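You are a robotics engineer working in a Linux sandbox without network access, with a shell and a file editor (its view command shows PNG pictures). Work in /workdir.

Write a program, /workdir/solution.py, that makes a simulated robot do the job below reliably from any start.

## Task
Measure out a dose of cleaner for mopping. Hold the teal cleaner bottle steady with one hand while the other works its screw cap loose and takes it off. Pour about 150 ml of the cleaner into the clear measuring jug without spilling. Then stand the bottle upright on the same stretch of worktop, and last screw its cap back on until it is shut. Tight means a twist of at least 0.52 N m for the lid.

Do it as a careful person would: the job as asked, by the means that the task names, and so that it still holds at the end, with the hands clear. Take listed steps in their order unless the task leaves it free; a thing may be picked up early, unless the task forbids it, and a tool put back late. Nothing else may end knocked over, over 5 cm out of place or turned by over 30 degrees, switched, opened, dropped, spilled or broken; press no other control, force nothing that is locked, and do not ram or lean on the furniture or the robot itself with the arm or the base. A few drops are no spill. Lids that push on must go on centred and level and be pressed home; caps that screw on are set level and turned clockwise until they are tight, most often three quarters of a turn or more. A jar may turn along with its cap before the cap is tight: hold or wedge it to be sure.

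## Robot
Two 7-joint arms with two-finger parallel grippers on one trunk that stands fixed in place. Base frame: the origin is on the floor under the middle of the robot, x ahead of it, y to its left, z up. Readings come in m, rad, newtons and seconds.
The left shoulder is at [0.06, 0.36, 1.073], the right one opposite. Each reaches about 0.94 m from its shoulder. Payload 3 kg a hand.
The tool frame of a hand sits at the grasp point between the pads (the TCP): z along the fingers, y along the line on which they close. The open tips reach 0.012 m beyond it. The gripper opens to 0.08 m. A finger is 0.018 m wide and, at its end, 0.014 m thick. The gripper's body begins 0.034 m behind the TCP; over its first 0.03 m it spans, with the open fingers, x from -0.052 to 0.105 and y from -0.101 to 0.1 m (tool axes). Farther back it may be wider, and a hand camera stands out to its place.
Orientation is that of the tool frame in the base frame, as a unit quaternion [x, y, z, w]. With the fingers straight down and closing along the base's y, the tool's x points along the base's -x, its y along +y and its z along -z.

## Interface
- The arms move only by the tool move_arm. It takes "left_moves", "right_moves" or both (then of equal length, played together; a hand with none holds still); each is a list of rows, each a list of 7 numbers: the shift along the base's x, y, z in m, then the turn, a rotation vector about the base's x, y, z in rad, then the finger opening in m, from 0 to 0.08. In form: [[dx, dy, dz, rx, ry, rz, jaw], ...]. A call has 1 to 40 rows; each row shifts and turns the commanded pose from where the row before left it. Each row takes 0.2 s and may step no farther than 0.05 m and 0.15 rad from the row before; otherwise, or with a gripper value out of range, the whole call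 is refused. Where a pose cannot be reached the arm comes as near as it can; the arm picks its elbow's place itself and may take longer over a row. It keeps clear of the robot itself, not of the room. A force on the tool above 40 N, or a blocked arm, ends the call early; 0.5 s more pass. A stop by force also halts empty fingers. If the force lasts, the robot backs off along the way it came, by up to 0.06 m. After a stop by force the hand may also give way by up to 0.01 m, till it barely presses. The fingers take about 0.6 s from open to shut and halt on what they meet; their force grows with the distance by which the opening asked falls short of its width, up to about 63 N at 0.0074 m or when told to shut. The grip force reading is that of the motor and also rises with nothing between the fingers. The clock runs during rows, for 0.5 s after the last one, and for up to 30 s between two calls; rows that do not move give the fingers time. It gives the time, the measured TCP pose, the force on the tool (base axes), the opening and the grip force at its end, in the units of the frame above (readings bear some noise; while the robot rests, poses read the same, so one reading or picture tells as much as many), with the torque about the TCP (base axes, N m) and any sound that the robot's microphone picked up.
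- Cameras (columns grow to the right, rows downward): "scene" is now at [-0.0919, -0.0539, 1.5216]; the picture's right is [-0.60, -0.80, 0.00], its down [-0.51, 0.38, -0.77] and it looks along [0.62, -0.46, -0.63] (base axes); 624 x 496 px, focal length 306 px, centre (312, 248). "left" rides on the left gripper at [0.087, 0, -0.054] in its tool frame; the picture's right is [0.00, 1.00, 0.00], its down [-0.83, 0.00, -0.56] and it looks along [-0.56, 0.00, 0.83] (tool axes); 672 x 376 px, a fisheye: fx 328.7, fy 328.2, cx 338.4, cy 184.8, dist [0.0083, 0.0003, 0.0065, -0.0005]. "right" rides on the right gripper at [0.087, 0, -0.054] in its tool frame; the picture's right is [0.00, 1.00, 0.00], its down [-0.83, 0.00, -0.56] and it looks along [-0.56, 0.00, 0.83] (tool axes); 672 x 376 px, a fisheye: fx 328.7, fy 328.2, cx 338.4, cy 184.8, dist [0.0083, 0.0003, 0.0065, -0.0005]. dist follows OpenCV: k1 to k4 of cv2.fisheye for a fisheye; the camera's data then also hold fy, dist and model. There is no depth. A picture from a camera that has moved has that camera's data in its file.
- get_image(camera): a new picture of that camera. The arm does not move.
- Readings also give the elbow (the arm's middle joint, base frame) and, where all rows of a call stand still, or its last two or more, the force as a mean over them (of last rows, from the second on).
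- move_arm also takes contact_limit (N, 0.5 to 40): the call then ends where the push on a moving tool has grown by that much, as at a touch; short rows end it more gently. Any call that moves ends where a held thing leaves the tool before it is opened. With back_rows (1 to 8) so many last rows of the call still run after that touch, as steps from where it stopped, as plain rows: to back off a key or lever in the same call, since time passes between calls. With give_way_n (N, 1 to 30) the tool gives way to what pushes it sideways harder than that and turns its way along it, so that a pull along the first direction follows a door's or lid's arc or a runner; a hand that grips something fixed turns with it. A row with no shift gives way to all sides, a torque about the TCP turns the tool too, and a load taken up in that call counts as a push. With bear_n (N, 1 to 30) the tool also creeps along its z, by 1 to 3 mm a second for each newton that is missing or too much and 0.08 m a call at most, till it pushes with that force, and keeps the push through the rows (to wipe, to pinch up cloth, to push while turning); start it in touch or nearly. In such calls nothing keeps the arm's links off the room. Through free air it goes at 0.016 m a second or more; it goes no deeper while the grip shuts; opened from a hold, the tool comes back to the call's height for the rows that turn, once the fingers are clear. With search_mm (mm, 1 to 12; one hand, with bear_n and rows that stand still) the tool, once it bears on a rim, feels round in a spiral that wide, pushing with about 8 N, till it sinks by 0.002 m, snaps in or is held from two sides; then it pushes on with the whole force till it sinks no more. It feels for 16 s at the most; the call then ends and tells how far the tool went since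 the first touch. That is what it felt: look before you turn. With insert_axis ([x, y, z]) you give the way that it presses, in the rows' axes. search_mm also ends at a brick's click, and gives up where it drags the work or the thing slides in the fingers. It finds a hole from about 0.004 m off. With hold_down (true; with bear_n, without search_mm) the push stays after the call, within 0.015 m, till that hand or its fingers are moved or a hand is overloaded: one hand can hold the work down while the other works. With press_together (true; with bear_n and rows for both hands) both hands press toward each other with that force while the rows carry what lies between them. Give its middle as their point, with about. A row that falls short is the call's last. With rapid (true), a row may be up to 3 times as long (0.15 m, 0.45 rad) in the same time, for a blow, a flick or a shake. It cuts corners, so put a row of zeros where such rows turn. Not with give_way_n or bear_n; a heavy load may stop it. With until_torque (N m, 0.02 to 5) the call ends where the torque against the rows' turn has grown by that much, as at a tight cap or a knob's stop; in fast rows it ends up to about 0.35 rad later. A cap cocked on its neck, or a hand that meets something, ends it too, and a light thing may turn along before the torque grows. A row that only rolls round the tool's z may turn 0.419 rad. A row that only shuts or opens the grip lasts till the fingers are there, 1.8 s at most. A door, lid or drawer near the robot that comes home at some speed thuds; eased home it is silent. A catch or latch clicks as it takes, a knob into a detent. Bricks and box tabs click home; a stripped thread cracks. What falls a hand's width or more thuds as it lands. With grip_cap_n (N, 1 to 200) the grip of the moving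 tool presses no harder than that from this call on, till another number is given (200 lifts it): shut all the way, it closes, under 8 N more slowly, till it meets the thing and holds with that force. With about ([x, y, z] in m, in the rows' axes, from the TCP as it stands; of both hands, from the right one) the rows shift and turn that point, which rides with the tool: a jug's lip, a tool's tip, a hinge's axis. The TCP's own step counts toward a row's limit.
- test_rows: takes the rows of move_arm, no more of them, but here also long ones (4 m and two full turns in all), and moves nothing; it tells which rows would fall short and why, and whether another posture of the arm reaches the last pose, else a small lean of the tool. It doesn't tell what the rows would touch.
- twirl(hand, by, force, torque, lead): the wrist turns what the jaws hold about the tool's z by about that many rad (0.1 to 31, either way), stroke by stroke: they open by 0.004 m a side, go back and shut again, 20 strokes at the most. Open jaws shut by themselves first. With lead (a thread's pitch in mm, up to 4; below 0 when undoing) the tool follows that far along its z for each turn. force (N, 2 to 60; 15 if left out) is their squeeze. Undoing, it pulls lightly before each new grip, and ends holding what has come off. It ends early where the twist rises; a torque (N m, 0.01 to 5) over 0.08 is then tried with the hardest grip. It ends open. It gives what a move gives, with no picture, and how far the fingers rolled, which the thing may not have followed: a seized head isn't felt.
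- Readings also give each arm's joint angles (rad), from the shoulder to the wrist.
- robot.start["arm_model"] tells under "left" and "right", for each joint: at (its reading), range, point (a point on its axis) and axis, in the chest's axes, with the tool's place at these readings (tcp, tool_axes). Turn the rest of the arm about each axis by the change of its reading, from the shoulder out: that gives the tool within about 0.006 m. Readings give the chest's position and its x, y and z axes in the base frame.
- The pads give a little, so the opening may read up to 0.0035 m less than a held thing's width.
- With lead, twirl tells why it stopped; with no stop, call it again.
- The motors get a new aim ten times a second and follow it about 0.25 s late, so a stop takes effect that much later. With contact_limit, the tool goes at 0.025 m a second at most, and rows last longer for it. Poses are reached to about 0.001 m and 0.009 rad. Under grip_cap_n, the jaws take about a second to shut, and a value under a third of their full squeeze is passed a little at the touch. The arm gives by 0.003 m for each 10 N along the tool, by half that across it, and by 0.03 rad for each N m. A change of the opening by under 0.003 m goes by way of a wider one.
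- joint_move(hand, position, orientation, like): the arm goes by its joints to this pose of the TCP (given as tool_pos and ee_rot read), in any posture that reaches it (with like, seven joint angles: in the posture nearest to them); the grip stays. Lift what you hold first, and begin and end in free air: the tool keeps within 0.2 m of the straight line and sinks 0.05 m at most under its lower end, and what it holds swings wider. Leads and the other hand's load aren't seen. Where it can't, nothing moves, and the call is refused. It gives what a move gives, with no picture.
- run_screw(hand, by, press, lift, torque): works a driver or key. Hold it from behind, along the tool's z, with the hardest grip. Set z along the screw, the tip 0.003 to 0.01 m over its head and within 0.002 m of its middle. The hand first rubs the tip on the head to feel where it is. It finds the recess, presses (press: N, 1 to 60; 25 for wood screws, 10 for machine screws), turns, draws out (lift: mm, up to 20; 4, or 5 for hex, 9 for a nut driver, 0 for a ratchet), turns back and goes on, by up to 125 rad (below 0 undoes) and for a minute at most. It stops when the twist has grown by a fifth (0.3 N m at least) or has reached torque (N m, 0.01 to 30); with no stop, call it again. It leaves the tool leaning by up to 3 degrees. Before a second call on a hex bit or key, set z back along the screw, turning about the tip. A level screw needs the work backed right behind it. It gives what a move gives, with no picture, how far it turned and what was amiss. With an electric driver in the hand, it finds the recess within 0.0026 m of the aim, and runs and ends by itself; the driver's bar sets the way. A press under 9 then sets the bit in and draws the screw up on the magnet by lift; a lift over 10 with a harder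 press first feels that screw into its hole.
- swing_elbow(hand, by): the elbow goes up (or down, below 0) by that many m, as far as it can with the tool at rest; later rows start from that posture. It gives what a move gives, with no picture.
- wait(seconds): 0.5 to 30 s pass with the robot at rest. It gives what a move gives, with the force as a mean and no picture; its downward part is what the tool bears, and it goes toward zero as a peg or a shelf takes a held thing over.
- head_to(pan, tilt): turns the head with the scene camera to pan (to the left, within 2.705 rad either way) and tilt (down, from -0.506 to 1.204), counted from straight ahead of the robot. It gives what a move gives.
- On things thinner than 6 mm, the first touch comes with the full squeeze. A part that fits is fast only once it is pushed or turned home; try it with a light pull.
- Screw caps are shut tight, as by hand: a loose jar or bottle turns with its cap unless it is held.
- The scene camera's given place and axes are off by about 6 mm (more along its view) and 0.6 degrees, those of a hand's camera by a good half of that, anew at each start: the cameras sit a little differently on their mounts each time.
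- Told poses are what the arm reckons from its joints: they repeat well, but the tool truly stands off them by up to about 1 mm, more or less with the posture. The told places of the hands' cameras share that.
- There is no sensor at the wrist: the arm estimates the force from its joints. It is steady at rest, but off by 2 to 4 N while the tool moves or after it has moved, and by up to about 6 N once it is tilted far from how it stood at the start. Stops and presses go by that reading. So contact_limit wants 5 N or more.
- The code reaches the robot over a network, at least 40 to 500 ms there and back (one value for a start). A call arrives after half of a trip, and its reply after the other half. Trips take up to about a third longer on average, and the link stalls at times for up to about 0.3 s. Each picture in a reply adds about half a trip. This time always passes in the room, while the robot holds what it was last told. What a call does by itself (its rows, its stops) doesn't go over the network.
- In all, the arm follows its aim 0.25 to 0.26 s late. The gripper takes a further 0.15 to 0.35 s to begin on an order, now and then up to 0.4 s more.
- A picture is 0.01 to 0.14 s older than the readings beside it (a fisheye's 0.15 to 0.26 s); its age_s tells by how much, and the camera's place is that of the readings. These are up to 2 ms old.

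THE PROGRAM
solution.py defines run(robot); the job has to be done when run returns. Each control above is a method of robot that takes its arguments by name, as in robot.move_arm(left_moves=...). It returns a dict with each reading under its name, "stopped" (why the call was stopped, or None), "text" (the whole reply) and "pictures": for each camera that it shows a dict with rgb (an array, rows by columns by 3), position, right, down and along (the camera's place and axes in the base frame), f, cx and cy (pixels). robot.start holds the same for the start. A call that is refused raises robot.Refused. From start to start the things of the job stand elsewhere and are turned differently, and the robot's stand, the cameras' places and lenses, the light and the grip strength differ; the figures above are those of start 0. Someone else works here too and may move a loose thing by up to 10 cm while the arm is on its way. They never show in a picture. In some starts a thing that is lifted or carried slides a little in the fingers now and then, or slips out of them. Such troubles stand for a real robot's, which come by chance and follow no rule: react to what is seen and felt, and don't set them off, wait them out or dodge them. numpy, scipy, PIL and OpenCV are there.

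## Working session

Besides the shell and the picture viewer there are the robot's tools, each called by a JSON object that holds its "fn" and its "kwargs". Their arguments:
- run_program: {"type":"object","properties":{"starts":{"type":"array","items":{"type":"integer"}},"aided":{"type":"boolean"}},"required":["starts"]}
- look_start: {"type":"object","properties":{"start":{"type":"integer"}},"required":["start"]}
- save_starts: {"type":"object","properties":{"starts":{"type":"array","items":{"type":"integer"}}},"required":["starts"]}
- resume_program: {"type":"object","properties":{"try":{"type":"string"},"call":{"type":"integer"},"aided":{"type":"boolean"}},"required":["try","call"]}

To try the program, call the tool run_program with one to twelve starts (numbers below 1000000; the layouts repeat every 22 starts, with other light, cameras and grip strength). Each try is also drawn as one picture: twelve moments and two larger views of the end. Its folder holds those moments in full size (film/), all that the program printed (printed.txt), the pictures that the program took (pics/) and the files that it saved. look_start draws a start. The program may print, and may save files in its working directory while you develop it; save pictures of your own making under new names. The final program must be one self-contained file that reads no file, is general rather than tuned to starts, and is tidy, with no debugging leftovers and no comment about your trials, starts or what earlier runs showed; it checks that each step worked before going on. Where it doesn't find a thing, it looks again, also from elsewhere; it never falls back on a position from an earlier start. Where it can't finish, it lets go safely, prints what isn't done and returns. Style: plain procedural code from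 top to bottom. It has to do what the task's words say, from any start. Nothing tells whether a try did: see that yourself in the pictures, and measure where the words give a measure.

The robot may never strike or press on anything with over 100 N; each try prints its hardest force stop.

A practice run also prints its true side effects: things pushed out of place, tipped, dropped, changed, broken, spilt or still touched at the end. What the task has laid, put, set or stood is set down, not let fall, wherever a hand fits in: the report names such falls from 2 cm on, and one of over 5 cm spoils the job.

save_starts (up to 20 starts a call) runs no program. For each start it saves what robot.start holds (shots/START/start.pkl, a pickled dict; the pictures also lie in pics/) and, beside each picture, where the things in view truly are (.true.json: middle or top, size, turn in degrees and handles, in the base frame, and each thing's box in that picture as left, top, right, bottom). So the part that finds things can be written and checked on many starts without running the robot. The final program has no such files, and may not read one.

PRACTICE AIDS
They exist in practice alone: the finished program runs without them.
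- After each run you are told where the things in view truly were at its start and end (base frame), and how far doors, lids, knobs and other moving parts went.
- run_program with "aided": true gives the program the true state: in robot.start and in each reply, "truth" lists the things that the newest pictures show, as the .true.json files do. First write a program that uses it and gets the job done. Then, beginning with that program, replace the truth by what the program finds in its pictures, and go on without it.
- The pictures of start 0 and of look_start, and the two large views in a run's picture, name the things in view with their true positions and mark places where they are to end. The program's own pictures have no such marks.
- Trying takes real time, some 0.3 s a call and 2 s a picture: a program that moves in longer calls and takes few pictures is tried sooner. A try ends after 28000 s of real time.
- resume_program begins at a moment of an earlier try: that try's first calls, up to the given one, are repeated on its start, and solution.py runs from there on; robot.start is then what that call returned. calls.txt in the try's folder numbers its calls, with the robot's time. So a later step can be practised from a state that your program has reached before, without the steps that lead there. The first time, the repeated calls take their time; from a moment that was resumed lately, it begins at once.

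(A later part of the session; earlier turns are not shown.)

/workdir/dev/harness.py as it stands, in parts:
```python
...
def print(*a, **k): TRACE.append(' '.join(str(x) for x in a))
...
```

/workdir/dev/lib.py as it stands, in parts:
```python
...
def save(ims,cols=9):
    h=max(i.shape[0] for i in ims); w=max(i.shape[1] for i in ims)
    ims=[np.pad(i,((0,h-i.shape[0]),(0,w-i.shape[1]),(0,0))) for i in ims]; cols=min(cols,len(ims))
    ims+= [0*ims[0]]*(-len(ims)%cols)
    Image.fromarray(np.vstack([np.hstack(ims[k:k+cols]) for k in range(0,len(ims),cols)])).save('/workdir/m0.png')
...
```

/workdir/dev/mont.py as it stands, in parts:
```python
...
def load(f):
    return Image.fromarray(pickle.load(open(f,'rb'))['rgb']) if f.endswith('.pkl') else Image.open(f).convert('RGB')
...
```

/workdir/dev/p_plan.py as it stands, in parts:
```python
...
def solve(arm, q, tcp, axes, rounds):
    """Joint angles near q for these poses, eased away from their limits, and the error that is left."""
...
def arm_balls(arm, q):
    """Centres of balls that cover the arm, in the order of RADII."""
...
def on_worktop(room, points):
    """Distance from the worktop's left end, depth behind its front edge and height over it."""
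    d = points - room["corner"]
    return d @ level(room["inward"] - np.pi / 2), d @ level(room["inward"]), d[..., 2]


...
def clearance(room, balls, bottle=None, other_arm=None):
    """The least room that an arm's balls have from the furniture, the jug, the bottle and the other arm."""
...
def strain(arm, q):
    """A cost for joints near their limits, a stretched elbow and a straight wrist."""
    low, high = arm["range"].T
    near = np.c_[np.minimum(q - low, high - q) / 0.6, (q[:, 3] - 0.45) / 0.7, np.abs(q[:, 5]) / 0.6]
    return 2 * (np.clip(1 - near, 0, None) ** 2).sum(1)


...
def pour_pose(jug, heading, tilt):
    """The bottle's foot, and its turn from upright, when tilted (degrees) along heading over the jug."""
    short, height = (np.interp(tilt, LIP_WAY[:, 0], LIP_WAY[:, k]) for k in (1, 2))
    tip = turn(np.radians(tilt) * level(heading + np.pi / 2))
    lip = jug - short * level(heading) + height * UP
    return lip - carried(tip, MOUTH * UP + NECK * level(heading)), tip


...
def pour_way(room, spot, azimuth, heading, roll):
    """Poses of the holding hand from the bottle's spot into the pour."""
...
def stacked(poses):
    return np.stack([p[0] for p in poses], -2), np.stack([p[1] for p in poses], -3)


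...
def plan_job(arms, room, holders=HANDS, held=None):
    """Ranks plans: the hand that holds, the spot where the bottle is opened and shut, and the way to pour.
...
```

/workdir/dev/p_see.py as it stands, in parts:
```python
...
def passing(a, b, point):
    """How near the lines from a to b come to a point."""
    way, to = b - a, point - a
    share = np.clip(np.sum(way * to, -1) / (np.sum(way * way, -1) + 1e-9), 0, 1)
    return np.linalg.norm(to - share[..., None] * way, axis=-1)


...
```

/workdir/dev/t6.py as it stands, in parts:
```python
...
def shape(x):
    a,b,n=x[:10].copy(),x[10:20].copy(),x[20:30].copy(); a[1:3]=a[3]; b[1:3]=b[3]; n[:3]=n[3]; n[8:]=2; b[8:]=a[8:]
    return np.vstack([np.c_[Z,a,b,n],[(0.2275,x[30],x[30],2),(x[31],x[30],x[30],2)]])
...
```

{"fn": "run_program", "kwargs": {"starts": [533,534,535,536,537,538,539,540,541,542,543,544], "aided": true}}

```text
start 533: the program ran to its end; ended at 285 s after 117 calls; force stops 0; side effects: none; picture: runs/041_start533/film.png
truly, at the start (base frame, m): cleaner bottle middle [0.575, 0.141, 1.034], turned -34.0 degrees; measuring jug middle [0.751, -0.083, 0.982], turned -49.0 degrees; left tea point worktop top [0.838, 0.123, 0.91], turned -90.0 degrees; lid middle [0.575, 0.141, 1.149], turned -34.0 degrees
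truly, at the end (base frame, m): cleaner bottle middle [0.607, 0.081, 1.034], turned 27.0 degrees; measuring jug middle [0.751, -0.083, 0.982], turned -49.0 degrees; left tea point worktop top [0.838, 0.123, 0.91], turned -90.0 degrees; lid middle [0.607, 0.081, 1.149], turned 115.0 degrees; kettle switch middle [0.821, 0.185, 0.948], turned to 0.0 degrees (shut 0.0, open 14.0); kettle lid middle [0.919, 0.237, 1.125], turned to -0.0 degrees (shut 0.0, open 82.0); kettle middle [0.918, 0.209, 1.024], turned -90.0 degrees
truly, parts that move: kettle switch turns from 0 (shut) to 14 (open) degrees: 0 at the start, 0 to 0 on the way, 0 at the end; kettle lid turns from 0 (shut) to 82 (open) degrees: -0 at the start, -0 to -0 on the way, -0 at the end
ml [0, 0, 0, 5, 18, 48, 104, 137, 147] |

start 534: the program ran to its end; ended at 355 s after 151 calls; force stops 0; side effects: none; picture: runs/041_start534/film.png
truly, at the start (base frame, m): cleaner bottle middle [0.614, 0.323, 1.034], turned 112.0 degrees; measuring jug middle [0.789, -0.092, 0.982], turned -11.0 degrees; left tea point worktop top [0.888, 0.072, 0.91], turned -90.0 degrees; lid middle [0.614, 0.323, 1.149], turned 112.0 degrees
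truly, at the end (base frame, m): cleaner bottle middle [0.661, 0.062, 1.034], turned 139.0 degrees; measuring jug middle [0.789, -0.092, 0.982], turned -11.0 degrees; left tea point worktop top [0.888, 0.072, 0.91], turned -90.0 degrees; lid middle [0.661, 0.062, 1.149], turned -93.0 degrees; kettle switch middle [0.871, 0.135, 0.948], turned to 0.0 degrees (shut 0.0, open 14.0); kettle lid middle [0.969, 0.187, 1.125], turned to -0.0 degrees (shut 0.0, open 82.0); kettle middle [0.968, 0.159, 1.024], turned -90.0 degrees; kettle base middle [0.968, 0.19, 0.921], turned -90.0 degrees
truly, parts that move: kettle lid turns from 0 (shut) to 82 (open) degrees: -0 at the start, -0 to -0 on the way, -0 at the end; kettle switch turns from 0 (shut) to 14 (open) degrees: 0 at the start, 0 to 0 on the way, 0 at the end
ml [0, 0, 0, 3, 17, 54, 97, 131, 140, 150] |

start 535: the program ran to its end; ended at 309 s after 126 calls; force stops 0; side effects: none; picture: runs/041_start535/film.png
truly, at the start (base frame, m): cleaner bottle middle [0.591, 0.196, 1.034], turned -178.0 degrees; measuring jug middle [0.624, -0.063, 0.982], turned 102.0 degrees; left tea point worktop top [0.838, 0.122, 0.91], turned -90.0 degrees; lid middle [0.591, 0.196, 1.149], turned -178.0 degrees; kettle lid middle [0.919, 0.237, 1.125], turned to -0.0 degrees (shut 0.0, open 82.0)
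truly, at the end (base frame, m): cleaner bottle middle [0.611, 0.147, 1.034], turned 169.0 degrees; measuring jug middle [0.624, -0.063, 0.982], turned 102.0 degrees; left tea point worktop top [0.838, 0.122, 0.91], turned -90.0 degrees; lid middle [0.611, 0.147, 1.149], turned -53.0 degrees; kettle switch middle [0.821, 0.185, 0.948], turned to 0.0 degrees (shut 0.0, open 14.0); kettle lid middle [0.919, 0.237, 1.125], turned to -0.0 degrees (shut 0.0, open 82.0); kettle middle [0.918, 0.209, 1.024], turned -90.0 degrees; kettle base middle [0.918, 0.24, 0.921], turned -90.0 degrees
truly, parts that move: kettle lid turns from 0 (shut) to 82 (open) degrees: -0 at the start, -0 to -0 on the way, -0 at the end; kettle switch turns from 0 (shut) to 14 (open) degrees: 0 at the start, 0 to 0 on the way, 0 at the end
ml [0, 0, 0, 4, 20, 49, 90, 137, 150] |

start 536: the program ran to its end; ended at 312 s after 125 calls; force stops 0; side effects: none; picture: runs/041_start536/film.png
truly, at the start (base frame, m): cleaner bottle middle [0.677, 0.331, 1.034], turned -150.0 degrees; measuring jug middle [0.654, -0.172, 0.982], turned -9.0 degrees; left tea point worktop top [0.838, 0.072, 0.91], turned -90.0 degrees; lid middle [0.677, 0.331, 1.149], turned -150.0 degrees
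truly, at the end (base frame, m): cleaner bottle middle [0.615, 0.029, 1.034], turned -175.0 degrees; measuring jug middle [0.654, -0.172, 0.982], turned -9.0 degrees; left tea point worktop top [0.838, 0.072, 0.91], turned -90.0 degrees; lid middle [0.615, 0.029, 1.15], turned -62.0 degrees; kettle switch middle [0.821, 0.135, 0.948], turned to 0.0 degrees (shut 0.0, open 14.0); kettle lid middle [0.919, 0.187, 1.125], turned to -0.0 degrees (shut 0.0, open 82.0); kettle middle [0.918, 0.159, 1.024], turned -90.0 degrees
truly, parts that move: kettle lid turns from 0 (shut) to 82 (open) degrees: -0 at the start, -0 to -0 on the way, -0 at the end; kettle switch turns from 0 (shut) to 14 (open) degrees: 0 at the start, 0 to 0 on the way, 0 at the end
ml [0, 0, 0, 5, 20, 42, 96, 133, 147] |

start 537: the program ran to its end; ended at 306 s after 143 calls; force stops 0; side effects: none; picture: runs/041_start537/film.png
truly, at the start (base frame, m): cleaner bottle middle [0.602, 0.193, 1.034], turned 176.0 degrees; measuring jug middle [0.649, -0.077, 0.982], turned -17.0 degrees; left tea point worktop top [0.838, 0.123, 0.91], turned -90.0 degrees; lid middle [0.602, 0.193, 1.149], turned 176.0 degrees; kettle lid middle [0.919, 0.237, 1.125], turned to -0.0 degrees (shut 0.0, open 82.0)
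truly, at the end (base frame, m): cleaner bottle middle [0.621, 0.134, 1.034], turned 165.0 degrees; measuring jug middle [0.649, -0.077, 0.982], turned -17.0 degrees; left tea point worktop top [0.838, 0.123, 0.91], turned -90.0 degrees; lid middle [0.621, 0.134, 1.15], turned -105.0 degrees; kettle switch middle [0.821, 0.185, 0.948], turned to 0.0 degrees (shut 0.0, open 14.0); kettle lid middle [0.919, 0.237, 1.125], turned to -0.0 degrees (shut 0.0, open 82.0); kettle middle [0.918, 0.209, 1.024], turned -90.0 degrees; kettle base middle [0.918, 0.24, 0.921], turned -90.0 degrees
truly, parts that move: kettle lid turns from 0 (shut) to 82 (open) degrees: -0 at the start, -0 to -0 on the way, -0 at the end; kettle switch turns from 0 (shut) to 14 (open) degrees: 0 at the start, 0 to 0 on the way, 0 at the end
ml [0, 0, 0, 5, 20, 46, 88, 134, 146] |

start 538: the program ran to its end; ended at 336 s after 115 calls; force stops 0; side effects: none; picture: runs/041_start538/film.png
truly, at the start (base frame, m): cleaner bottle middle [0.841, 0.405, 1.034], turned 42.0 degrees; measuring jug middle [0.722, -0.107, 0.982], turned -150.0 degrees; left tea point worktop top [0.888, 0.072, 0.91], turned -90.0 degrees; lid middle [0.841, 0.405, 1.149], turned 42.0 degrees
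truly, at the end (base frame, m): cleaner bottle middle [0.704, 0.114, 1.034], turned -32.0 degrees; measuring jug middle [0.722, -0.107, 0.982], turned -150.0 degrees; left tea point worktop top [0.888, 0.072, 0.91], turned -90.0 degrees; lid middle [0.704, 0.114, 1.149], turned 80.0 degrees; kettle switch middle [0.871, 0.135, 0.948], turned to 0.0 degrees (shut 0.0, open 14.0); kettle lid middle [0.969, 0.187, 1.125], turned to -0.0 degrees (shut 0.0, open 82.0); kettle middle [0.968, 0.159, 1.024], turned -90.0 degrees; kettle base middle [0.968, 0.19, 0.921], turned -90.0 degrees; kitchen roll middle [1.058, -0.028, 1.025], turned -180.0 degrees
truly, parts that move: kettle lid turns from 0 (shut) to 82 (open) degrees: -0 at the start, -0 to -0 on the way, -0 at the end; kettle switch turns from 0 (shut) to 14 (open) degrees: 0 at the start, 0 to 0 on the way, 0 at the end
ml [0, 0, 0, 5, 17, 48, 95, 144, 150] |

start 539: the program ran to its end; ended at 316 s after 112 calls; force stops 0; side effects: none; picture: runs/041_start539/film.png
truly, at the start (base frame, m): cleaner bottle middle [0.701, 0.341, 1.034], turned -177.0 degrees; measuring jug middle [0.66, -0.181, 0.982], turned 36.0 degrees; left tea point worktop top [0.838, 0.072, 0.91], turned -90.0 degrees; lid middle [0.701, 0.341, 1.149], turned -177.0 degrees
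truly, at the end (base frame, m): cleaner bottle middle [0.607, 0.033, 1.034], turned -176.0 degrees; measuring jug middle [0.66, -0.181, 0.982], turned 36.0 degrees; lid middle [0.607, 0.033, 1.15], turned -94.0 degrees; kettle switch middle [0.821, 0.135, 0.948], turned to 0.0 degrees (shut 0.0, open 14.0); kettle lid middle [0.919, 0.187, 1.125], turned to -0.0 degrees (shut 0.0, open 82.0); kettle middle [0.918, 0.159, 1.024], turned -90.0 degrees; kitchen roll middle [0.938, -0.148, 1.025], turned 180.0 degrees
truly, parts that move: kettle lid turns from 0 (shut) to 82 (open) degrees: -0 at the start, -0 to -0 on the way, -0 at the end; kettle switch turns from 0 (shut) to 14 (open) degrees: 0 at the start, 0 to 0 on the way, 0 at the end
ml [0, 0, 0, 6, 19, 51, 101, 135, 147] |

start 540: the program ran to its end; ended at 350 s after 123 calls; force stops 0; side effects: none; picture: runs/041_start540/film.png
truly, at the start (base frame, m): cleaner bottle middle [0.713, 0.04, 1.034], turned 38.0 degrees; measuring jug middle [0.684, -0.224, 0.982], turned -175.0 degrees; left tea point worktop top [0.838, -0.078, 0.91], turned -90.0 degrees; lid middle [0.713, 0.04, 1.149], turned 38.0 degrees; kettle lid middle [0.919, 0.037, 1.125], turned to -0.0 degrees (shut 0.0, open 82.0)
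truly, at the end (base frame, m): cleaner bottle middle [0.607, -0.031, 1.034], turned 27.0 degrees; measuring jug middle [0.684, -0.224, 0.982], turned -175.0 degrees; left tea point worktop top [0.838, -0.078, 0.91], turned -90.0 degrees; lid middle [0.607, -0.031, 1.15], turned 109.0 degrees; kettle switch middle [0.821, -0.015, 0.948], turned to 0.0 degrees (shut 0.0, open 14.0); kettle lid middle [0.919, 0.037, 1.125], turned to -0.0 degrees (shut 0.0, open 82.0); kettle middle [0.918, 0.009, 1.024], turned -90.0 degrees; kettle base middle [0.918, 0.04, 0.921], turned -90.0 degrees
truly, parts that move: kettle lid turns from 0 (shut) to 82 (open) degrees: -0 at the start, -0 to -0 on the way, -0 at the end; kettle switch turns from 0 (shut) to 14 (open) degrees: 0 at the start, 0 to 0 on the way, 0 at the end
ml [0, 0, 0, 5, 21, 60, 101, 137, 150] |

start 541: the program ran to its end; ended at 293 s after 118 calls; force stops 0; side effects: none; picture: runs/041_start541/film.png
truly, at the start (base frame, m): cleaner bottle middle [0.674, 0.163, 1.034], turned 7.0 degrees; measuring jug middle [0.679, -0.073, 0.982], turned 88.0 degrees; left tea point worktop top [0.838, 0.122, 0.91], turned -90.0 degrees; lid middle [0.674, 0.163, 1.149], turned 7.0 degrees
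truly, at the end (base frame, m): cleaner bottle middle [0.607, 0.102, 1.034], turned 20.0 degrees; measuring jug middle [0.679, -0.073, 0.982], turned 88.0 degrees; left tea point worktop top [0.838, 0.122, 0.91], turned -90.0 degrees; lid middle [0.607, 0.102, 1.149], turned 113.0 degrees; kettle switch middle [0.821, 0.185, 0.948], turned to 0.0 degrees (shut 0.0, open 14.0); kettle lid middle [0.919, 0.237, 1.125], turned to -0.0 degrees (shut 0.0, open 82.0); kitchen roll middle [0.875, -0.098, 1.025], turned 180.0 degrees; kettle middle [0.918, 0.209, 1.024], turned -90.0 degrees
truly, parts that move: kettle switch turns from 0 (shut) to 14 (open) degrees: 0 at the start, 0 to 0 on the way, 0 at the end; kettle lid turns from 0 (shut) to 82 (open) degrees: -0 at the start, -0 to -0 on the way, -0 at the end
ml [0, 0, 0, 5, 20, 46, 99, 135, 147] |

start 542: the program ran to its end; ended at 357 s after 126 calls; force stops 0; side effects: none; picture: runs/041_start542/film.png
truly, at the start (base frame, m): cleaner bottle middle [0.586, 0.273, 1.034], turned 108.0 degrees; measuring jug middle [0.603, -0.157, 0.982], turned 99.0 degrees; left tea point worktop top [0.838, 0.072, 0.91], turned -90.0 degrees; lid middle [0.586, 0.273, 1.149], turned 108.0 degrees
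truly, at the end (base frame, m): cleaner bottle middle [0.609, 0.068, 1.034], turned 176.0 degrees; measuring jug middle [0.603, -0.157, 0.982], turned 99.0 degrees; left tea point worktop top [0.838, 0.072, 0.91], turned -90.0 degrees; lid middle [0.609, 0.068, 1.15], turned -113.0 degrees; kettle switch middle [0.821, 0.135, 0.948], turned to 0.0 degrees (shut 0.0, open 14.0); kettle lid middle [0.919, 0.187, 1.125], turned to -0.0 degrees (shut 0.0, open 82.0); kettle middle [0.918, 0.159, 1.024], turned -90.0 degrees; kettle base middle [0.918, 0.19, 0.921], turned -90.0 degrees
truly, parts that move: kettle lid turns from 0 (shut) to 82 (open) degrees: -0 at the start, -0 to -0 on the way, -0 at the end; kettle switch turns from 0 (shut) to 14 (open) degrees: 0 at the start, 0 to 0 on the way, 0 at the end
ml [0, 0, 0, 6, 17, 55, 92, 134, 150] |

start 543: the program ran to its end; ended at 344 s after 102 calls; force stops 0; side effects: none; picture: runs/041_start543/film.png
truly, at the start (base frame, m): cleaner bottle middle [0.595, 0.021, 1.034], turned 68.0 degrees; measuring jug middle [0.727, -0.209, 0.982], turned 92.0 degrees; left tea point worktop top [0.838, 0.122, 0.91], turned -90.0 degrees; lid middle [0.595, 0.021, 1.149], turned 68.0 degrees
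truly, at the end (base frame, m): cleaner bottle middle [0.618, -0.047, 1.034], turned 41.0 degrees; measuring jug middle [0.727, -0.209, 0.982], turned 92.0 degrees; left tea point worktop top [0.838, 0.122, 0.91], turned -90.0 degrees; lid middle [0.618, -0.047, 1.149], turned -146.0 degrees; kitchen roll middle [0.968, -0.098, 1.025], turned 180.0 degrees; kettle switch middle [0.821, 0.185, 0.948], turned to 0.0 degrees (shut 0.0, open 14.0); kettle lid middle [0.919, 0.237, 1.125], turned to -0.0 degrees (shut 0.0, open 82.0)
truly, parts that move: kettle switch turns from 0 (shut) to 14 (open) degrees: 0 at the start, 0 to 0 on the way, 0 at the end; kettle lid turns from 0 (shut) to 82 (open) degrees: -0 at the start, -0 to -0 on the way, -0 at the end
ml [] | Could not measure out: found no way to pour into the jug. Could not measure out: found no way to pour into the jug. Not done: the dose is not measured out.

start 544: the program ran to its end; ended at 332 s after 144 calls; force stops 0; side effects: none; picture: runs/041_start544/film.png
truly, at the start (base frame, m): cleaner bottle middle [0.629, -0.018, 1.034], turned -135.0 degrees; measuring jug middle [0.885, -0.166, 0.982], turned -154.0 degrees; left tea point worktop top [0.838, 0.122, 0.91], turned -90.0 degrees; lid middle [0.629, -0.018, 1.149], turned -135.0 degrees; kettle lid middle [0.919, 0.237, 1.125], turned to -0.0 degrees (shut 0.0, open 82.0)
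truly, at the end (base frame, m): cleaner bottle middle [0.684, -0.065, 1.034], turned -149.0 degrees; measuring jug middle [0.885, -0.166, 0.982], turned -154.0 degrees; left tea point worktop top [0.838, 0.122, 0.91], turned -90.0 degrees; lid middle [0.684, -0.065, 1.149], turned 18.0 degrees; kettle switch middle [0.821, 0.185, 0.948], turned to 0.0 degrees (shut 0.0, open 14.0); kettle lid middle [0.919, 0.237, 1.125], turned to -0.0 degrees (shut 0.0, open 82.0); kettle middle [0.918, 0.209, 1.024], turned -90.0 degrees; kitchen roll middle [1.067, -0.098, 1.025], turned 180.0 degrees
truly, parts that move: kettle lid turns from 0 (shut) to 82 (open) degrees: -0 at the start, -0 to -0 on the way, -0 at the end; kettle switch turns from 0 (shut) to 14 (open) degrees: 0 at the start, 0 to 0 on the way, 0 at the end; tap spout turns from 0 (shut) to 60 (open) degrees: 0 at the start, 0 to 0 on the way, 0 at the end
ml [0, 0, 0, 4, 18, 40, 86, 125, 147] |
```

```bash
cd /workdir; grep -v " jm \|^#.*move_arm" runs/041_start543/trace.txt | cut -c1-220; for s in 533 534 535 536 537 538 539 540 541 542 544; do echo "== $s"; grep "FAKE\|'cost'\|^    bottle" runs/041_start$s/trace.txt | cut -c1-150 | head -9; done
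```

```text
    survey [0.5941 0.0199 0.9116] 1.1779 [0.5291 0.4929 0.9116] 0.0 [ 0.7341 -0.2278  0.9116] 0.7479 0.5998 0.428 0.3697
=== done survey at call 0
    {'cost': 1.46, 'holder': 'left', 'capper': 'right', 'spot': [0.61, -0.05, 0.91], 'azimuth': 0.7, 'heading': -0.87, 'roll': 1.0}
#3 pic right things_moved<fetch<fetch<take_hold 
#4 pic scene things_moved<fetch<fetch<take_hold 
    jug [ 0.7354 -0.2285  0.9116] 0.5351 [ 0.7354 -0.2285  0.9116] 0.5351 0.3428
    bottle [0.5952 0.0187 0.9116] 67.6072 0.0016
#13 pic right fetch<fetch<take_hold 
#14 pic scene fetch<fetch<take_hold 
    bottle [ 0.612  -0.0471  0.9116] 40.4209 0.0027
#18 pic right things_moved<close_in<take_hold 
#19 pic scene things_moved<close_in<take_hold 
    jug [ 0.7547 -0.2344  0.9116] 0.3153 [ 0.7741 -0.2435  0.9116] 0.332 0.2558
    bottle [ 0.6123 -0.0495  0.9116] 41.3948 0.0025
#23 pic right things_moved<close_in<take_hold 
#24 pic left things_moved<close_in<take_hold 
    jug [ 0.7277 -0.2234  0.9116] 0.4711 [ 0.7277 -0.2234  0.9116] 0.4711 0.2277
    bottle [ 0.6128 -0.0484  0.9116] 41.4475 0.0013
#28 pic left held_pose<grip_body<take_hold 
=== done take_hold at call 28
#30 pic right take_cap_off<take_cap_off 
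#32 pic right take_cap_off<take_cap_off 
    top [ 0.6147 -0.049   0.9095]
#36 twirl unscrew<take_cap_off<take_cap_off t120.0 r [0.616, -0.0469, 1.1618] F [-0.1, -1.1, -0.5] Tz 0.06 g 0.0388 ('stopped', 'it has come off its thread and is still held') ('fingers rolled', '-8.727') ('strokes', '6'
#39 pic right look_at_neck<unscrew<take_cap_off<take_cap_off 
    neck [ 0.6181 -0.0472  0.9116] (np.float64(0.84375), array([ 0.0019,  0.0012,  0.0051, -0.0787]))
FAKE jug [ 0.7341 -0.2278  0.9116] -> [ 0.7804 -0.1485  0.9116]
=== done take_cap_off at call 39
    {'cost': 1.39, 'holder': 'left', 'capper': 'right', 'spot': [0.61, -0.05, 0.91], 'azimuth': 0.74, 'heading': -0.87, 'roll': 1.0}
#43 pic right prepare_pour<measure_out 
    jug [ 0.7661 -0.1401  0.9116] 0.3551 [ 0.7284 -0.2218  0.9116] 0.6573 0.3386
Could not measure out: found no way to pour into the jug.
=== done stand_bottle at call 43
#48 pic right look_at_neck<set_cap<screw_cap_on 
    neck [ 0.6178 -0.0474  0.9116] (np.float64(0.8121212121212121), array([ 0.0021,  0.0014,  0.0043, -0.0184]))
#52 twirl tighten<screw_cap_on t175.0 r [0.6163, -0.048, 1.1535] F [-0.5, -0.1, 0.1] Tz 0.01 g 0.0585 ('stopped', 'the twist at the wrist rose to the torque asked for') ('fingers rolled', '4.084') ('strokes', '4')  |c [ 
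=== done screw_cap_on at call 52
=== done let_go_of_cap at call 56
#59 pic left let_go_of_bottle 
#60 pic right let_go_of_bottle 
    bottle [ 0.6173 -0.0482  0.9116] 41.1337 0.0009
=== done let_go_of_bottle at call 60
    {'cost': 1.48, 'holder': 'left', 'capper': 'right', 'spot': [0.61, -0.05, 0.91], 'azimuth': 0.52, 'heading': -1.05, 'roll': 1.0}
#64 pic right things_moved<close_in<take_hold 
#65 pic scene things_moved<close_in<take_hold 
    jug [ 0.7404 -0.2288  0.9116] 0.3128 [ 0.7714 -0.2438  0.9116] 0.2854 0.2504
    bottle [ 0.6165 -0.0488  0.9116] 39.7476 0.001
#67 pic right things_moved<close_in<take_hold 
#68 pic left things_moved<close_in<take_hold 
    jug [ 0.7354 -0.2241  0.9116] 0.4847 [ 0.7354 -0.2241  0.9116] 0.4847 0.2164
    bottle [ 0.6165 -0.0485  0.9116] 40.1713 0.0003
#72 pic left held_pose<grip_body<take_hold 
=== done take_hold at call 72
#74 pic right take_cap_off<take_cap_off 
#76 pic right take_cap_off<take_cap_off 
    top [ 0.6177 -0.0488  0.9094]
#80 twirl unscrew<take_cap_off<take_cap_off t284.8 r [0.6187, -0.0484, 1.162] F [-0.4, 0.4, -1.0] Tz -0.01 g 0.0394 ('stopped', 'it has come off its thread and is still held') ('fingers rolled', '-8.727') ('strokes', '7'
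#83 pic right look_at_neck<unscrew<take_cap_off<take_cap_off 
    neck [ 0.6203 -0.0474  0.9116] (np.float64(0.8211920529801324), array([ 0.0028,  0.0015,  0.004 , -0.0199]))
=== done take_cap_off at call 83
Could not measure out: found no way to pour into the jug.
=== done stand_bottle at call 83
#86 pic right look_at_neck<set_cap<screw_cap_on 
    neck [ 0.6193 -0.0474  0.9116] (np.float64(0.8148148148148148), array([ 0.0025,  0.0011,  0.004 , -0.0135]))
#90 twirl tighten<screw_cap_on t326.6 r [0.621, -0.0507, 1.1532] F [5.6, -1.2, 0.6] Tz 0.09 g 0.0588 ('stopped', 'the twist at the wrist rose to the torque asked for') ('fingers rolled', '4.102') ('strokes', '4')  |c [ 0
=== done screw_cap_on at call 90
=== done let_go_of_cap at call 98
#101 pic left let_go_of_bottle 
#102 pic right let_go_of_bottle 
    bottle [ 0.619  -0.0477  0.9116] 43.876 0.0005
=== done let_go_of_bottle at call 102
The jug holds about 0 ml of cleaner.
Not done: the dose is not measured out.
== 533
    {'cost': 1.51, 'holder': 'left', 'capper': 'right', 'spot': [0.6, 0.08, 0.91], 'azimuth': 0.53, 'heading': -1.04, 'roll': 1.0}
FAKE at spot [0.5727 0.1418 0.9097] -> [0.6023 0.0781 0.9097]
    bottle [0.5747 0.1403 0.9097] 148.5334 0.068
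    {'cost': 1.51, 'holder': 'left', 'capper': 'right', 'spot': [0.6, 0.08, 0.91], 'azimuth': 0.53, 'heading': -1.04, 'roll': 1.0}
    bottle [0.5746 0.1411 0.9097] 144.9149 0.0008
    bottle [0.6018 0.0797 0.9097] 27.2066 0.0012
    bottle [0.6027 0.08   0.9097] 26.0413 0.0009
    bottle [0.6023 0.0785 0.9097] 29.3385 0.0016
    {'cost': 1.17, 'holder': 'left', 'capper': 'right', 'spot': [0.6, 0.08, 0.91], 'azimuth': 0.52, 'heading': -0.86, 'roll': 1.0}
== 534
FAKE bottle [0.6121 0.3237 0.9139] -> [0.6468 0.2544 0.9139]
    {'cost': 2.33, 'holder': 'right', 'capper': 'left', 'spot': [0.66, 0.06, 0.91], 'azimuth': -0.7, 'heading': 0.87, 'roll': -1.0}
    bottle [0.6144 0.3223 0.9139] 112.0958 0.0752
    {'cost': 2.35, 'holder': 'right', 'capper': 'left', 'spot': [0.66, 0.06, 0.91], 'azimuth': -0.7, 'heading': 0.87, 'roll': -1.0}
    bottle [0.6128 0.3234 0.9139] 114.9225 0.0019
    bottle [0.6611 0.06   0.9139] 142.4538 0.0017
    bottle [0.659  0.0635 0.9139] 140.9405 0.0041
    bottle [0.6603 0.0607 0.9139] 139.7601 0.0031
    {'cost': 2.2, 'holder': 'right', 'capper': 'left', 'spot': [0.66, 0.06, 0.91], 'azimuth': -0.7, 'heading': 0.87, 'roll': -1.0}
== 535
    {'cost': 2.21, 'holder': 'right', 'capper': 'left', 'spot': [0.61, 0.15, 0.91], 'azimuth': -0.23, 'heading': -1.4, 'roll': 1.0}
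FAKE at spot [0.5914 0.1953 0.9104] -> [0.6064 0.1463 0.9104]
    bottle [0.5895 0.1967 0.9104] 1.3242 0.0532
    {'cost': 2.21, 'holder': 'right', 'capper': 'left', 'spot': [0.61, 0.15, 0.91], 'azimuth': -0.23, 'heading': -1.4, 'roll': 1.0}
    bottle [0.5889 0.1967 0.9104] 3.4204 0.0006
    bottle [0.6097 0.1452 0.9104] 169.8491 0.0027
    bottle [0.6083 0.1468 0.9104] 167.8255 0.0021
    bottle [0.6092 0.1451 0.9104] 168.1704 0.0019
    {'cost': 1.96, 'holder': 'right', 'capper': 'left', 'spot': [0.61, 0.15, 0.91], 'azimuth': -0.21, 'heading': -1.4, 'roll': 1.0}
== 536
FAKE jug [ 0.6358 -0.1696  0.9128] -> [ 0.702  -0.1332  0.9128]
    {'cost': 1.52, 'holder': 'left', 'capper': 'right', 'spot': [0.61, 0.06, 0.91], 'azimuth': 0.52, 'heading': -1.05, 'roll': 1.0}
    bottle [0.6747 0.3313 0.9128] 27.8559 0.0031
    {'cost': 1.78, 'holder': 'left', 'capper': 'right', 'spot': [0.61, 0.03, 0.91], 'azimuth': -0.0, 'heading': -1.57, 'roll': 1.0}
    bottle [0.6745 0.3306 0.9128] 27.9277 0.0007
    bottle [0.6115 0.0312 0.9128] 1.1201 0.0031
    bottle [0.6118 0.0312 0.9128] 1.5201 0.0002
    bottle [0.6118 0.0288 0.9128] 4.8202 0.0024
    {'cost': 1.39, 'holder': 'left', 'capper': 'right', 'spot': [0.61, 0.03, 0.91], 'azimuth': 0.09, 'heading': -1.57, 'roll': 1.0}
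== 537
    {'cost': 2.19, 'holder': 'right', 'capper': 'left', 'spot': [0.61, 0.14, 0.91], 'azimuth': -0.23, 'heading': -1.4, 'roll': 1.0}
    bottle [0.6021 0.193  0.9105] 178.0746 0.0024
    bottle [0.6104 0.1374 0.9105] 168.42 0.0011
    bottle [0.6094 0.1344 0.9105] 169.4961 0.0032
    bottle [0.6091 0.1384 0.9105] 164.3411 0.0041
FAKE jug [ 0.6349 -0.0741  0.9105] -> [ 0.7177 -0.0712  0.9105]
    {'cost': 2.98, 'holder': 'right', 'capper': 'left', 'spot': [0.61, 0.14, 0.91], 'azimuth': -0.26, 'heading': -1.4, 'roll': 1.0}
    {'cost': 1.94, 'holder': 'right', 'capper': 'left', 'spot': [0.61, 0.14, 0.91], 'azimuth': -0.26, 'heading': -1.4, 'roll': 1.0}
    bottle [0.6118 0.1369 0.9105] 163.4261 0.0108
== 538
FAKE bottle [0.832  0.3999 0.9153] -> [0.8126 0.3298 0.9153]
    {'cost': 3.21, 'holder': 'right', 'capper': 'left', 'spot': [0.69, 0.12, 0.92], 'azimuth': -0.58, 'heading': -1.75, 'roll': 1.0}
    bottle [0.8361 0.4014 0.9153] 39.1781 0.0753
    {'cost': 3.23, 'holder': 'right', 'capper': 'left', 'spot': [0.69, 0.12, 0.92], 'azimuth': -0.58, 'heading': -1.75, 'roll': 1.0}
    bottle [0.8337 0.404  0.9153] 35.4985 0.0036
    bottle [0.6952 0.122  0.9153] 144.8201 0.0003
    bottle [0.695  0.1211 0.9153] 146.0835 0.0009
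    bottle [0.6975 0.1157 0.9153] 148.7807 0.0059
    {'cost': 3.01, 'holder': 'right', 'capper': 'left', 'spot': [0.7, 0.12, 0.92], 'azimuth': -0.54, 'heading': -1.75, 'roll': 1.0}
== 539
    {'cost': 1.75, 'holder': 'left', 'capper': 'right', 'spot': [0.61, 0.03, 0.91], 'azimuth': 0.17, 'heading': -1.4, 'roll': 1.0}
    bottle [0.7006 0.3407 0.9129] 3.5121 0.0032
    bottle [0.6073 0.0362 0.9129] 2.4815 0.0044
    bottle [0.6072 0.0374 0.9129] 0.8969 0.0012
    bottle [0.6065 0.0349 0.9129] 2.634 0.0026
FAKE jug [ 0.6457 -0.1862  0.9129] -> [ 0.7311 -0.1598  0.9129]
    {'cost': 1.21, 'holder': 'left', 'capper': 'right', 'spot': [0.61, 0.03, 0.91], 'azimuth': 0.05, 'heading': -1.05, 'roll': 1.0}
    {'cost': 1.33, 'holder': 'left', 'capper': 'right', 'spot': [0.61, 0.03, 0.91], 'azimuth': 0.05, 'heading': -1.4, 'roll': 1.0}
    bottle [0.6074 0.0329 0.9129] 2.4719 0.002
== 540
FAKE jug [ 0.6996 -0.2232  0.9104] -> [ 0.6223 -0.1694  0.9104]
    {'cost': 1.7, 'holder': 'left', 'capper': 'right', 'spot': [0.61, 0.03, 0.91], 'azimuth': -0.0, 'heading': -1.57, 'roll': 1.0}
    bottle [0.7142 0.0399 0.9104] 41.1552 0.0034
    {'cost': 1.47, 'holder': 'left', 'capper': 'right', 'spot': [0.61, -0.03, 0.91], 'azimuth': 0.52, 'heading': -1.05, 'roll': 1.0}
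    bottle [0.7142 0.0401 0.9104] 41.0063 0.0002
    bottle [ 0.6077 -0.0304  0.9104] 28.9865 0.0017
    bottle [ 0.6072 -0.0291  0.9104] 23.6745 0.0013
    bottle [ 0.6063 -0.0308  0.9104] 25.5615 0.0019
    {'cost': 1.21, 'holder': 'left', 'capper': 'right', 'spot': [0.61, -0.03, 0.91], 'azimuth': 0.45, 'heading': -1.05, 'roll': 1.0}
== 541
    {'cost': 2.06, 'holder': 'left', 'capper': 'right', 'spot': [0.61, 0.1, 0.91], 'azimuth': 0.35, 'heading': -1.22, 'roll': 1.0}
FAKE at spot [0.6734 0.1607 0.9084] -> [0.6084 0.1027 0.9084]
    bottle [0.675  0.1615 0.9084] 6.189 0.0888
    {'cost': 2.06, 'holder': 'left', 'capper': 'right', 'spot': [0.61, 0.1, 0.91], 'azimuth': 0.35, 'heading': -1.22, 'roll': 1.0}
    bottle [0.675  0.1619 0.9084] 11.6036 0.0004
    bottle [0.6083 0.1018 0.9084] 24.2988 0.001
    bottle [0.6097 0.1015 0.9084] 19.3345 0.0015
    bottle [0.609  0.1035 0.9084] 18.6962 0.0021
    {'cost': 1.19, 'holder': 'left', 'capper': 'right', 'spot': [0.61, 0.1, 0.91], 'azimuth': 0.33, 'heading': -1.22, 'roll': 1.0}
== 542
FAKE bottle [0.5834 0.2721 0.915 ] -> [0.6263 0.193  0.915 ]
FAKE jug [ 0.6026 -0.1646  0.915 ] -> [ 0.6778 -0.1994  0.915 ]
    {'cost': 1.62, 'holder': 'left', 'capper': 'right', 'spot': [0.61, 0.0, 0.92], 'azimuth': 0.35, 'heading': -1.22, 'roll': 1.0}
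    bottle [0.5841 0.2699 0.915 ] 113.2096 0.0877
    {'cost': 1.83, 'holder': 'left', 'capper': 'right', 'spot': [0.61, 0.06, 0.92], 'azimuth': 0.01, 'heading': -1.57, 'roll': 1.0}
    bottle [0.5784 0.2747 0.915 ] 113.7216 0.0074
    bottle [0.6127 0.0773 0.915 ] 173.6663 0.0151
    bottle [0.61   0.0787 0.915 ] 179.4508 0.0031
    bottle [0.6092 0.0697 0.915 ] 177.0396 0.009
== 544
FAKE jug [ 0.8992 -0.1577  0.9094] -> [ 0.8022 -0.1642  0.9094]
    {'cost': 1.51, 'holder': 'left', 'capper': 'right', 'spot': [0.65, -0.01, 0.91], 'azimuth': 0.92, 'heading': -1.05, 'roll': 1.0}
    bottle [ 0.6296 -0.018   0.9094] 46.3631 0.0014
    {'cost': 2.09, 'holder': 'left', 'capper': 'right', 'spot': [0.69, -0.07, 0.91], 'azimuth': 0.7, 'heading': -0.87, 'roll': 1.0}
    bottle [ 0.6294 -0.0178  0.9094] 46.7206 0.0002
    bottle [ 0.6844 -0.0645  0.9094] 39.8974 0.002
    bottle [ 0.6858 -0.0627  0.9094] 35.8768 0.0023
    bottle [ 0.6848 -0.0641  0.9094] 35.2667 0.0017
    {'cost': 1.96, 'holder': 'left', 'capper': 'right', 'spot': [0.68, -0.06, 0.91], 'azimuth': 0.61, 'heading': -0.87, 'roll': 1.0}
```

```bash
cd /workdir && cat > dev/t20.py <<'E'
exec(open('/workdir/dev/lib.py').read())
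d=pickle.load(open('runs/041_start543/state_take_cap_off.pkl','rb')); C=pickle.load(open('runs/041_start543/calls.pkl','rb'))
c=[c for c in C if c['n']<=d['n']][-1]; room,arms,plan=d['room'],d['arms'],d['plan']; h=plan['holder']
q=np.array(c[h+'_joint angles']); R=Rotation.from_quat(c[h+'_ee_rot']).as_matrix(); az=np.arctan2(*R[1::-1,2])
print(room,az,q,'\nplanned',plan['spot'],plan['azimuth'],plan['heading'],'\n',plan['joints'])
real=best_ways
def best_ways(*a,**k):
    r=real(*a,**k); print('   ways',a[2].shape,'->',len(r),'start' in k and k['start'] is not None); return r
P=plan_job(arms,room,holders=[h],held=(q,az)); print(len(P))
arm=arms[h]
for hd in np.radians([-40,-50,-60,-70]):
    t,a=stacked(pour_way(room,room['bottle'][None],np.array([az]),np.array([hd]),np.array([1.0]))); qq=q[None]; o=''
    for k in range(t.shape[1]):
        last=qq; qq,e=solve(arm,qq,t[:,k],a[:,k],7 if k else 30); b=arm_balls(arm,qq)
        o+=' [e%.0f c%.0f s%.1f d%.1f]'%(1e3*e[0],1e3*clearance(room,b)[0],strain(arm,qq)[0],np.abs(qq-last).max())
    end=pour_pose(room['jug'],hd,0)[0]; al,de,_=on_worktop(room,end)
    print(np.degrees(hd),'end',al,de,'pass',passing(room['bottle'],end,room['jug']),o)
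E
python3 dev/t20.py; grep -h "^    survey" runs/0{30,37,41}*/trace.txt | awk '{print $(NF-1),$NF}' | sort -n | head -8; grep -H "^    survey" runs/0{30,37,41}*/trace.txt | awk '$(NF-1)<0.62{print $1,$(NF-1),$NF}'
```

```text
{'corner': array([0.5291, 0.4929, 0.9116]), 'inward': np.float64(1.1102230246251565e-15), 'bottle': array([ 0.6177, -0.0488,  0.9116]), 'jug': array([ 0.7284, -0.2218,  0.9116])} 0.7092636015850202 [ 1.319  0.747 -0.452  1.597 -1.267  1.463 -0.887] 
planned [ 0.6091 -0.0471  0.9116] 0.5235987755983 -1.0471975511965965 
 [[ 1.4374  0.6039 -0.4193  1.8074 -1.379   1.4317 -0.7898]
 [ 1.3495  0.6185 -0.465   1.7982 -1.4462  1.3236 -0.781 ]
 [ 1.3543  0.5813 -0.4696  1.8041 -1.4533  1.3296 -0.8099]
 [ 1.3476  0.5847 -0.4692  1.7987 -1.4559  1.3252 -0.8112]
 [ 1.3412  0.5881 -0.469   1.7933 -1.4583  1.3206 -0.8125]
 [ 1.3349  0.5917 -0.469   1.7878 -1.4605  1.316  -0.8138]
 [ 1.3289  0.5954 -0.4693  1.7822 -1.4627  1.3112 -0.8151]
 [ 1.323   0.5991 -0.4697  1.7765 -1.4646  1.3064 -0.8165]
 [ 1.3229  0.546  -0.4693  1.7693 -1.4739  1.3171 -1.3085]
 [ 1.3063  0.547  -0.4606  1.6759 -1.4592  1.3221 -1.8363]
 [ 1.2802  0.6081 -0.4443  1.5727 -1.4347  1.321  -2.2292]
 [ 1.2751  0.5973 -0.4367  1.5747 -1.4404  1.3253 -2.5845]]
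   ways (62, 5, 3) -> 25 False
   ways (9, 10, 3) -> 0 True
0
-40.0 end 0.5823062062991938 0.04143748143330885 pass 0.20351023163569384  [e0 c-0 s0.0 d0.0] [e0 c2 s0.0 d0.0] [e0 c4 s0.0 d0.1] [e0 c7 s0.0 d0.1] [e0 c11 s0.0 d0.1] [e0 c16 s0.0 d0.1] [e0 c19 s0.0 d0.5] [e0 c16 s0.0 d0.5] [e0 c14 s0.1 d0.4] [e0 c35 s0.1 d0.4]
-50.0 end 0.5569152986121116 0.06682838912039128 pass 0.20527674034667892  [e0 c-0 s0.0 d0.0] [e0 c3 s0.0 d0.0] [e0 c6 s0.0 d0.0] [e0 c9 s0.0 d0.0] [e0 c12 s0.0 d0.0] [e0 c16 s0.0 d0.0] [e0 c19 s0.0 d0.5] [e0 c16 s0.0 d0.5] [e0 c14 s0.0 d0.4] [e0 c35 s0.0 d0.4]
-59.99999999999999 end 0.5363192207150267 0.0962426367158183 pass 0.20539191812633603  [e0 c-0 s0.0 d0.0] [e0 c3 s0.0 d0.0] [e0 c6 s0.0 d0.0] [e0 c9 s0.0 d0.0] [e0 c12 s0.0 d0.0] [e0 c16 s0.0 d0.0] [e0 c19 s0.0 d0.5] [e0 c16 s0.0 d0.5] [e0 c14 s0.0 d0.4] [e0 c35 s0.0 d0.4]
-70.0 end 0.5211437740127239 0.12878648719073058 pass 0.2045950102619457  [e0 c-0 s0.0 d0.0] [e0 c2 s0.0 d0.1] [e0 c5 s0.0 d0.1] [e0 c8 s0.0 d0.1] [e0 c12 s0.0 d0.1] [e0 c16 s0.0 d0.1] [e0 c19 s0.0 d0.5] [e0 c16 s0.0 d0.5] [e0 c14 s0.0 d0.4] [e0 c35 s0.0 d0.4]
0.428 0.3697
0.4828 0.3627
0.4855 0.4063
0.5643 0.3249
0.6384 0.4021
0.6655 0.5071
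0.7524 0.4691
0.7554 0.3182
runs/030_start212/trace.txt: 0.5643 0.3249
runs/030_start213/trace.txt: 0.4855 0.4063
runs/037_start301/trace.txt: 0.4828 0.3627
runs/041_start543/trace.txt: 0.428 0.3697
```

```bash
cd /workdir && python3 - <<'E'
from PIL import Image
ims=[Image.open('runs/041_start543/pics/000_%s.png'%c).convert('RGB') for c in('scene','left','right')]
o=Image.new('RGB',(1344+ims[0].width,752)); o.paste(ims[0],(0,0)); o.paste(ims[1],(ims[0].width,0)); o.paste(ims[2],(ims[0].width,376)); o.crop((0,0,ims[0].width+672,752)).save('m1.png')
E
```

```text
(no output)
```

View /workdir/m1.png

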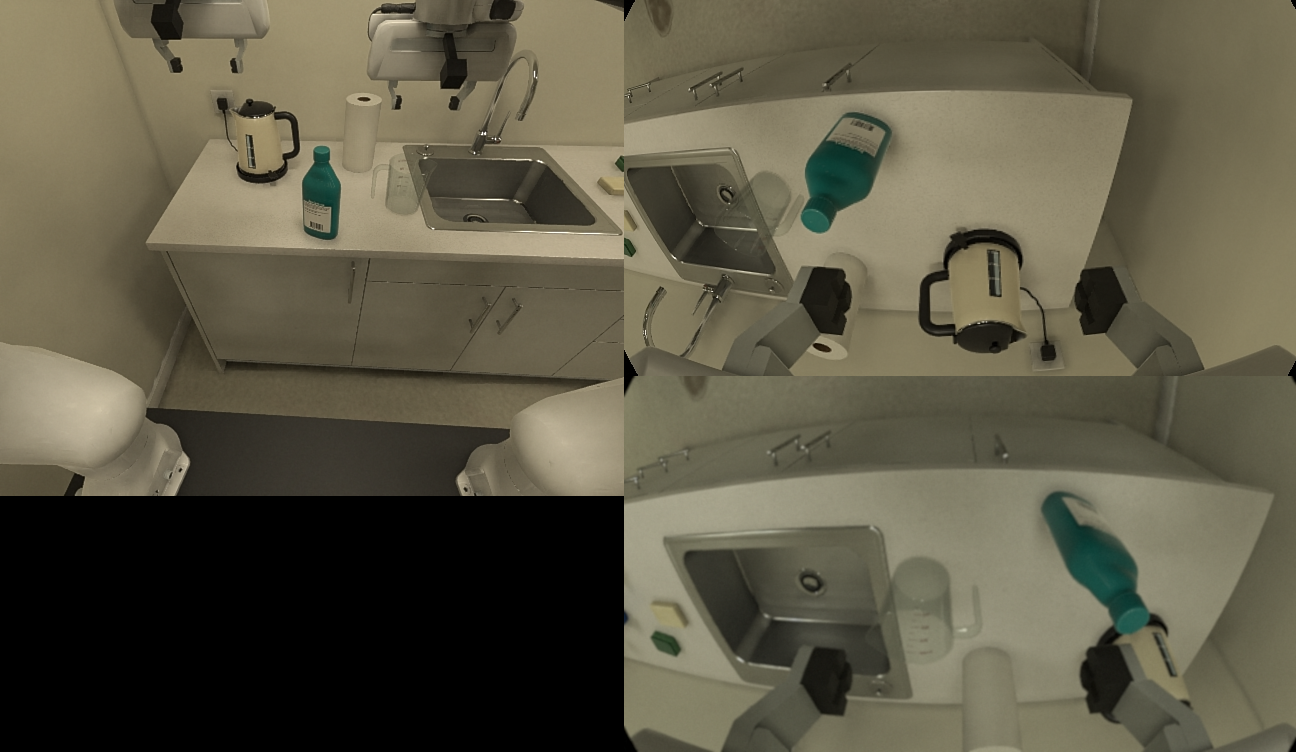

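{"fn": "save_starts", "kwargs": {"starts": [565,587,609,631,653,675,697,719,741,763,785,807,829,851,564,586,608,630,652,674]}}

```text
shots/565: start.pkl, pics/000_scene.true.json, pics/000_right.true.json, pics/000_left.true.json
shots/587: start.pkl, pics/000_scene.true.json, pics/000_right.true.json, pics/000_left.true.json
shots/609: start.pkl, pics/000_scene.true.json, pics/000_right.true.json, pics/000_left.true.json
shots/631: start.pkl, pics/000_scene.true.json, pics/000_right.true.json, pics/000_left.true.json
shots/653: start.pkl, pics/000_scene.true.json, pics/000_right.true.json, pics/000_left.true.json
shots/675: start.pkl, pics/000_scene.true.json, pics/000_right.true.json, pics/000_left.true.json
shots/697: start.pkl, pics/000_scene.true.json, pics/000_right.true.json, pics/000_left.true.json
shots/719: start.pkl, pics/000_scene.true.json, pics/000_right.true.json, pics/000_left.true.json
shots/741: start.pkl, pics/000_scene.true.json, pics/000_right.true.json, pics/000_left.true.json
shots/763: start.pkl, pics/000_scene.true.json, pics/000_right.true.json, pics/000_left.true.json
shots/785: start.pkl, pics/000_scene.true.json, pics/000_right.true.json, pics/000_left.true.json
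shots/807: start.pkl, pics/000_scene.true.json, pics/000_right.true.json, pics/000_left.true.json
shots/829: start.pkl, pics/000_scene.true.json, pics/000_right.true.json, pics/000_left.true.json
shots/851: start.pkl, pics/000_scene.true.json, pics/000_right.true.json, pics/000_left.true.json
shots/564: start.pkl, pics/000_scene.true.json, pics/000_right.true.json, pics/000_left.true.json
shots/586: start.pkl, pics/000_scene.true.json, pics/000_right.true.json, pics/000_left.true.json
shots/608: start.pkl, pics/000_scene.true.json, pics/000_right.true.json, pics/000_left.true.json
shots/630: start.pkl, pics/000_scene.true.json, pics/000_right.true.json, pics/000_left.true.json
shots/652: start.pkl, pics/000_scene.true.json, pics/000_right.true.json, pics/000_left.true.json
shots/674: start.pkl, pics/000_scene.true.json, pics/000_right.true.json, pics/000_left.true.json
```

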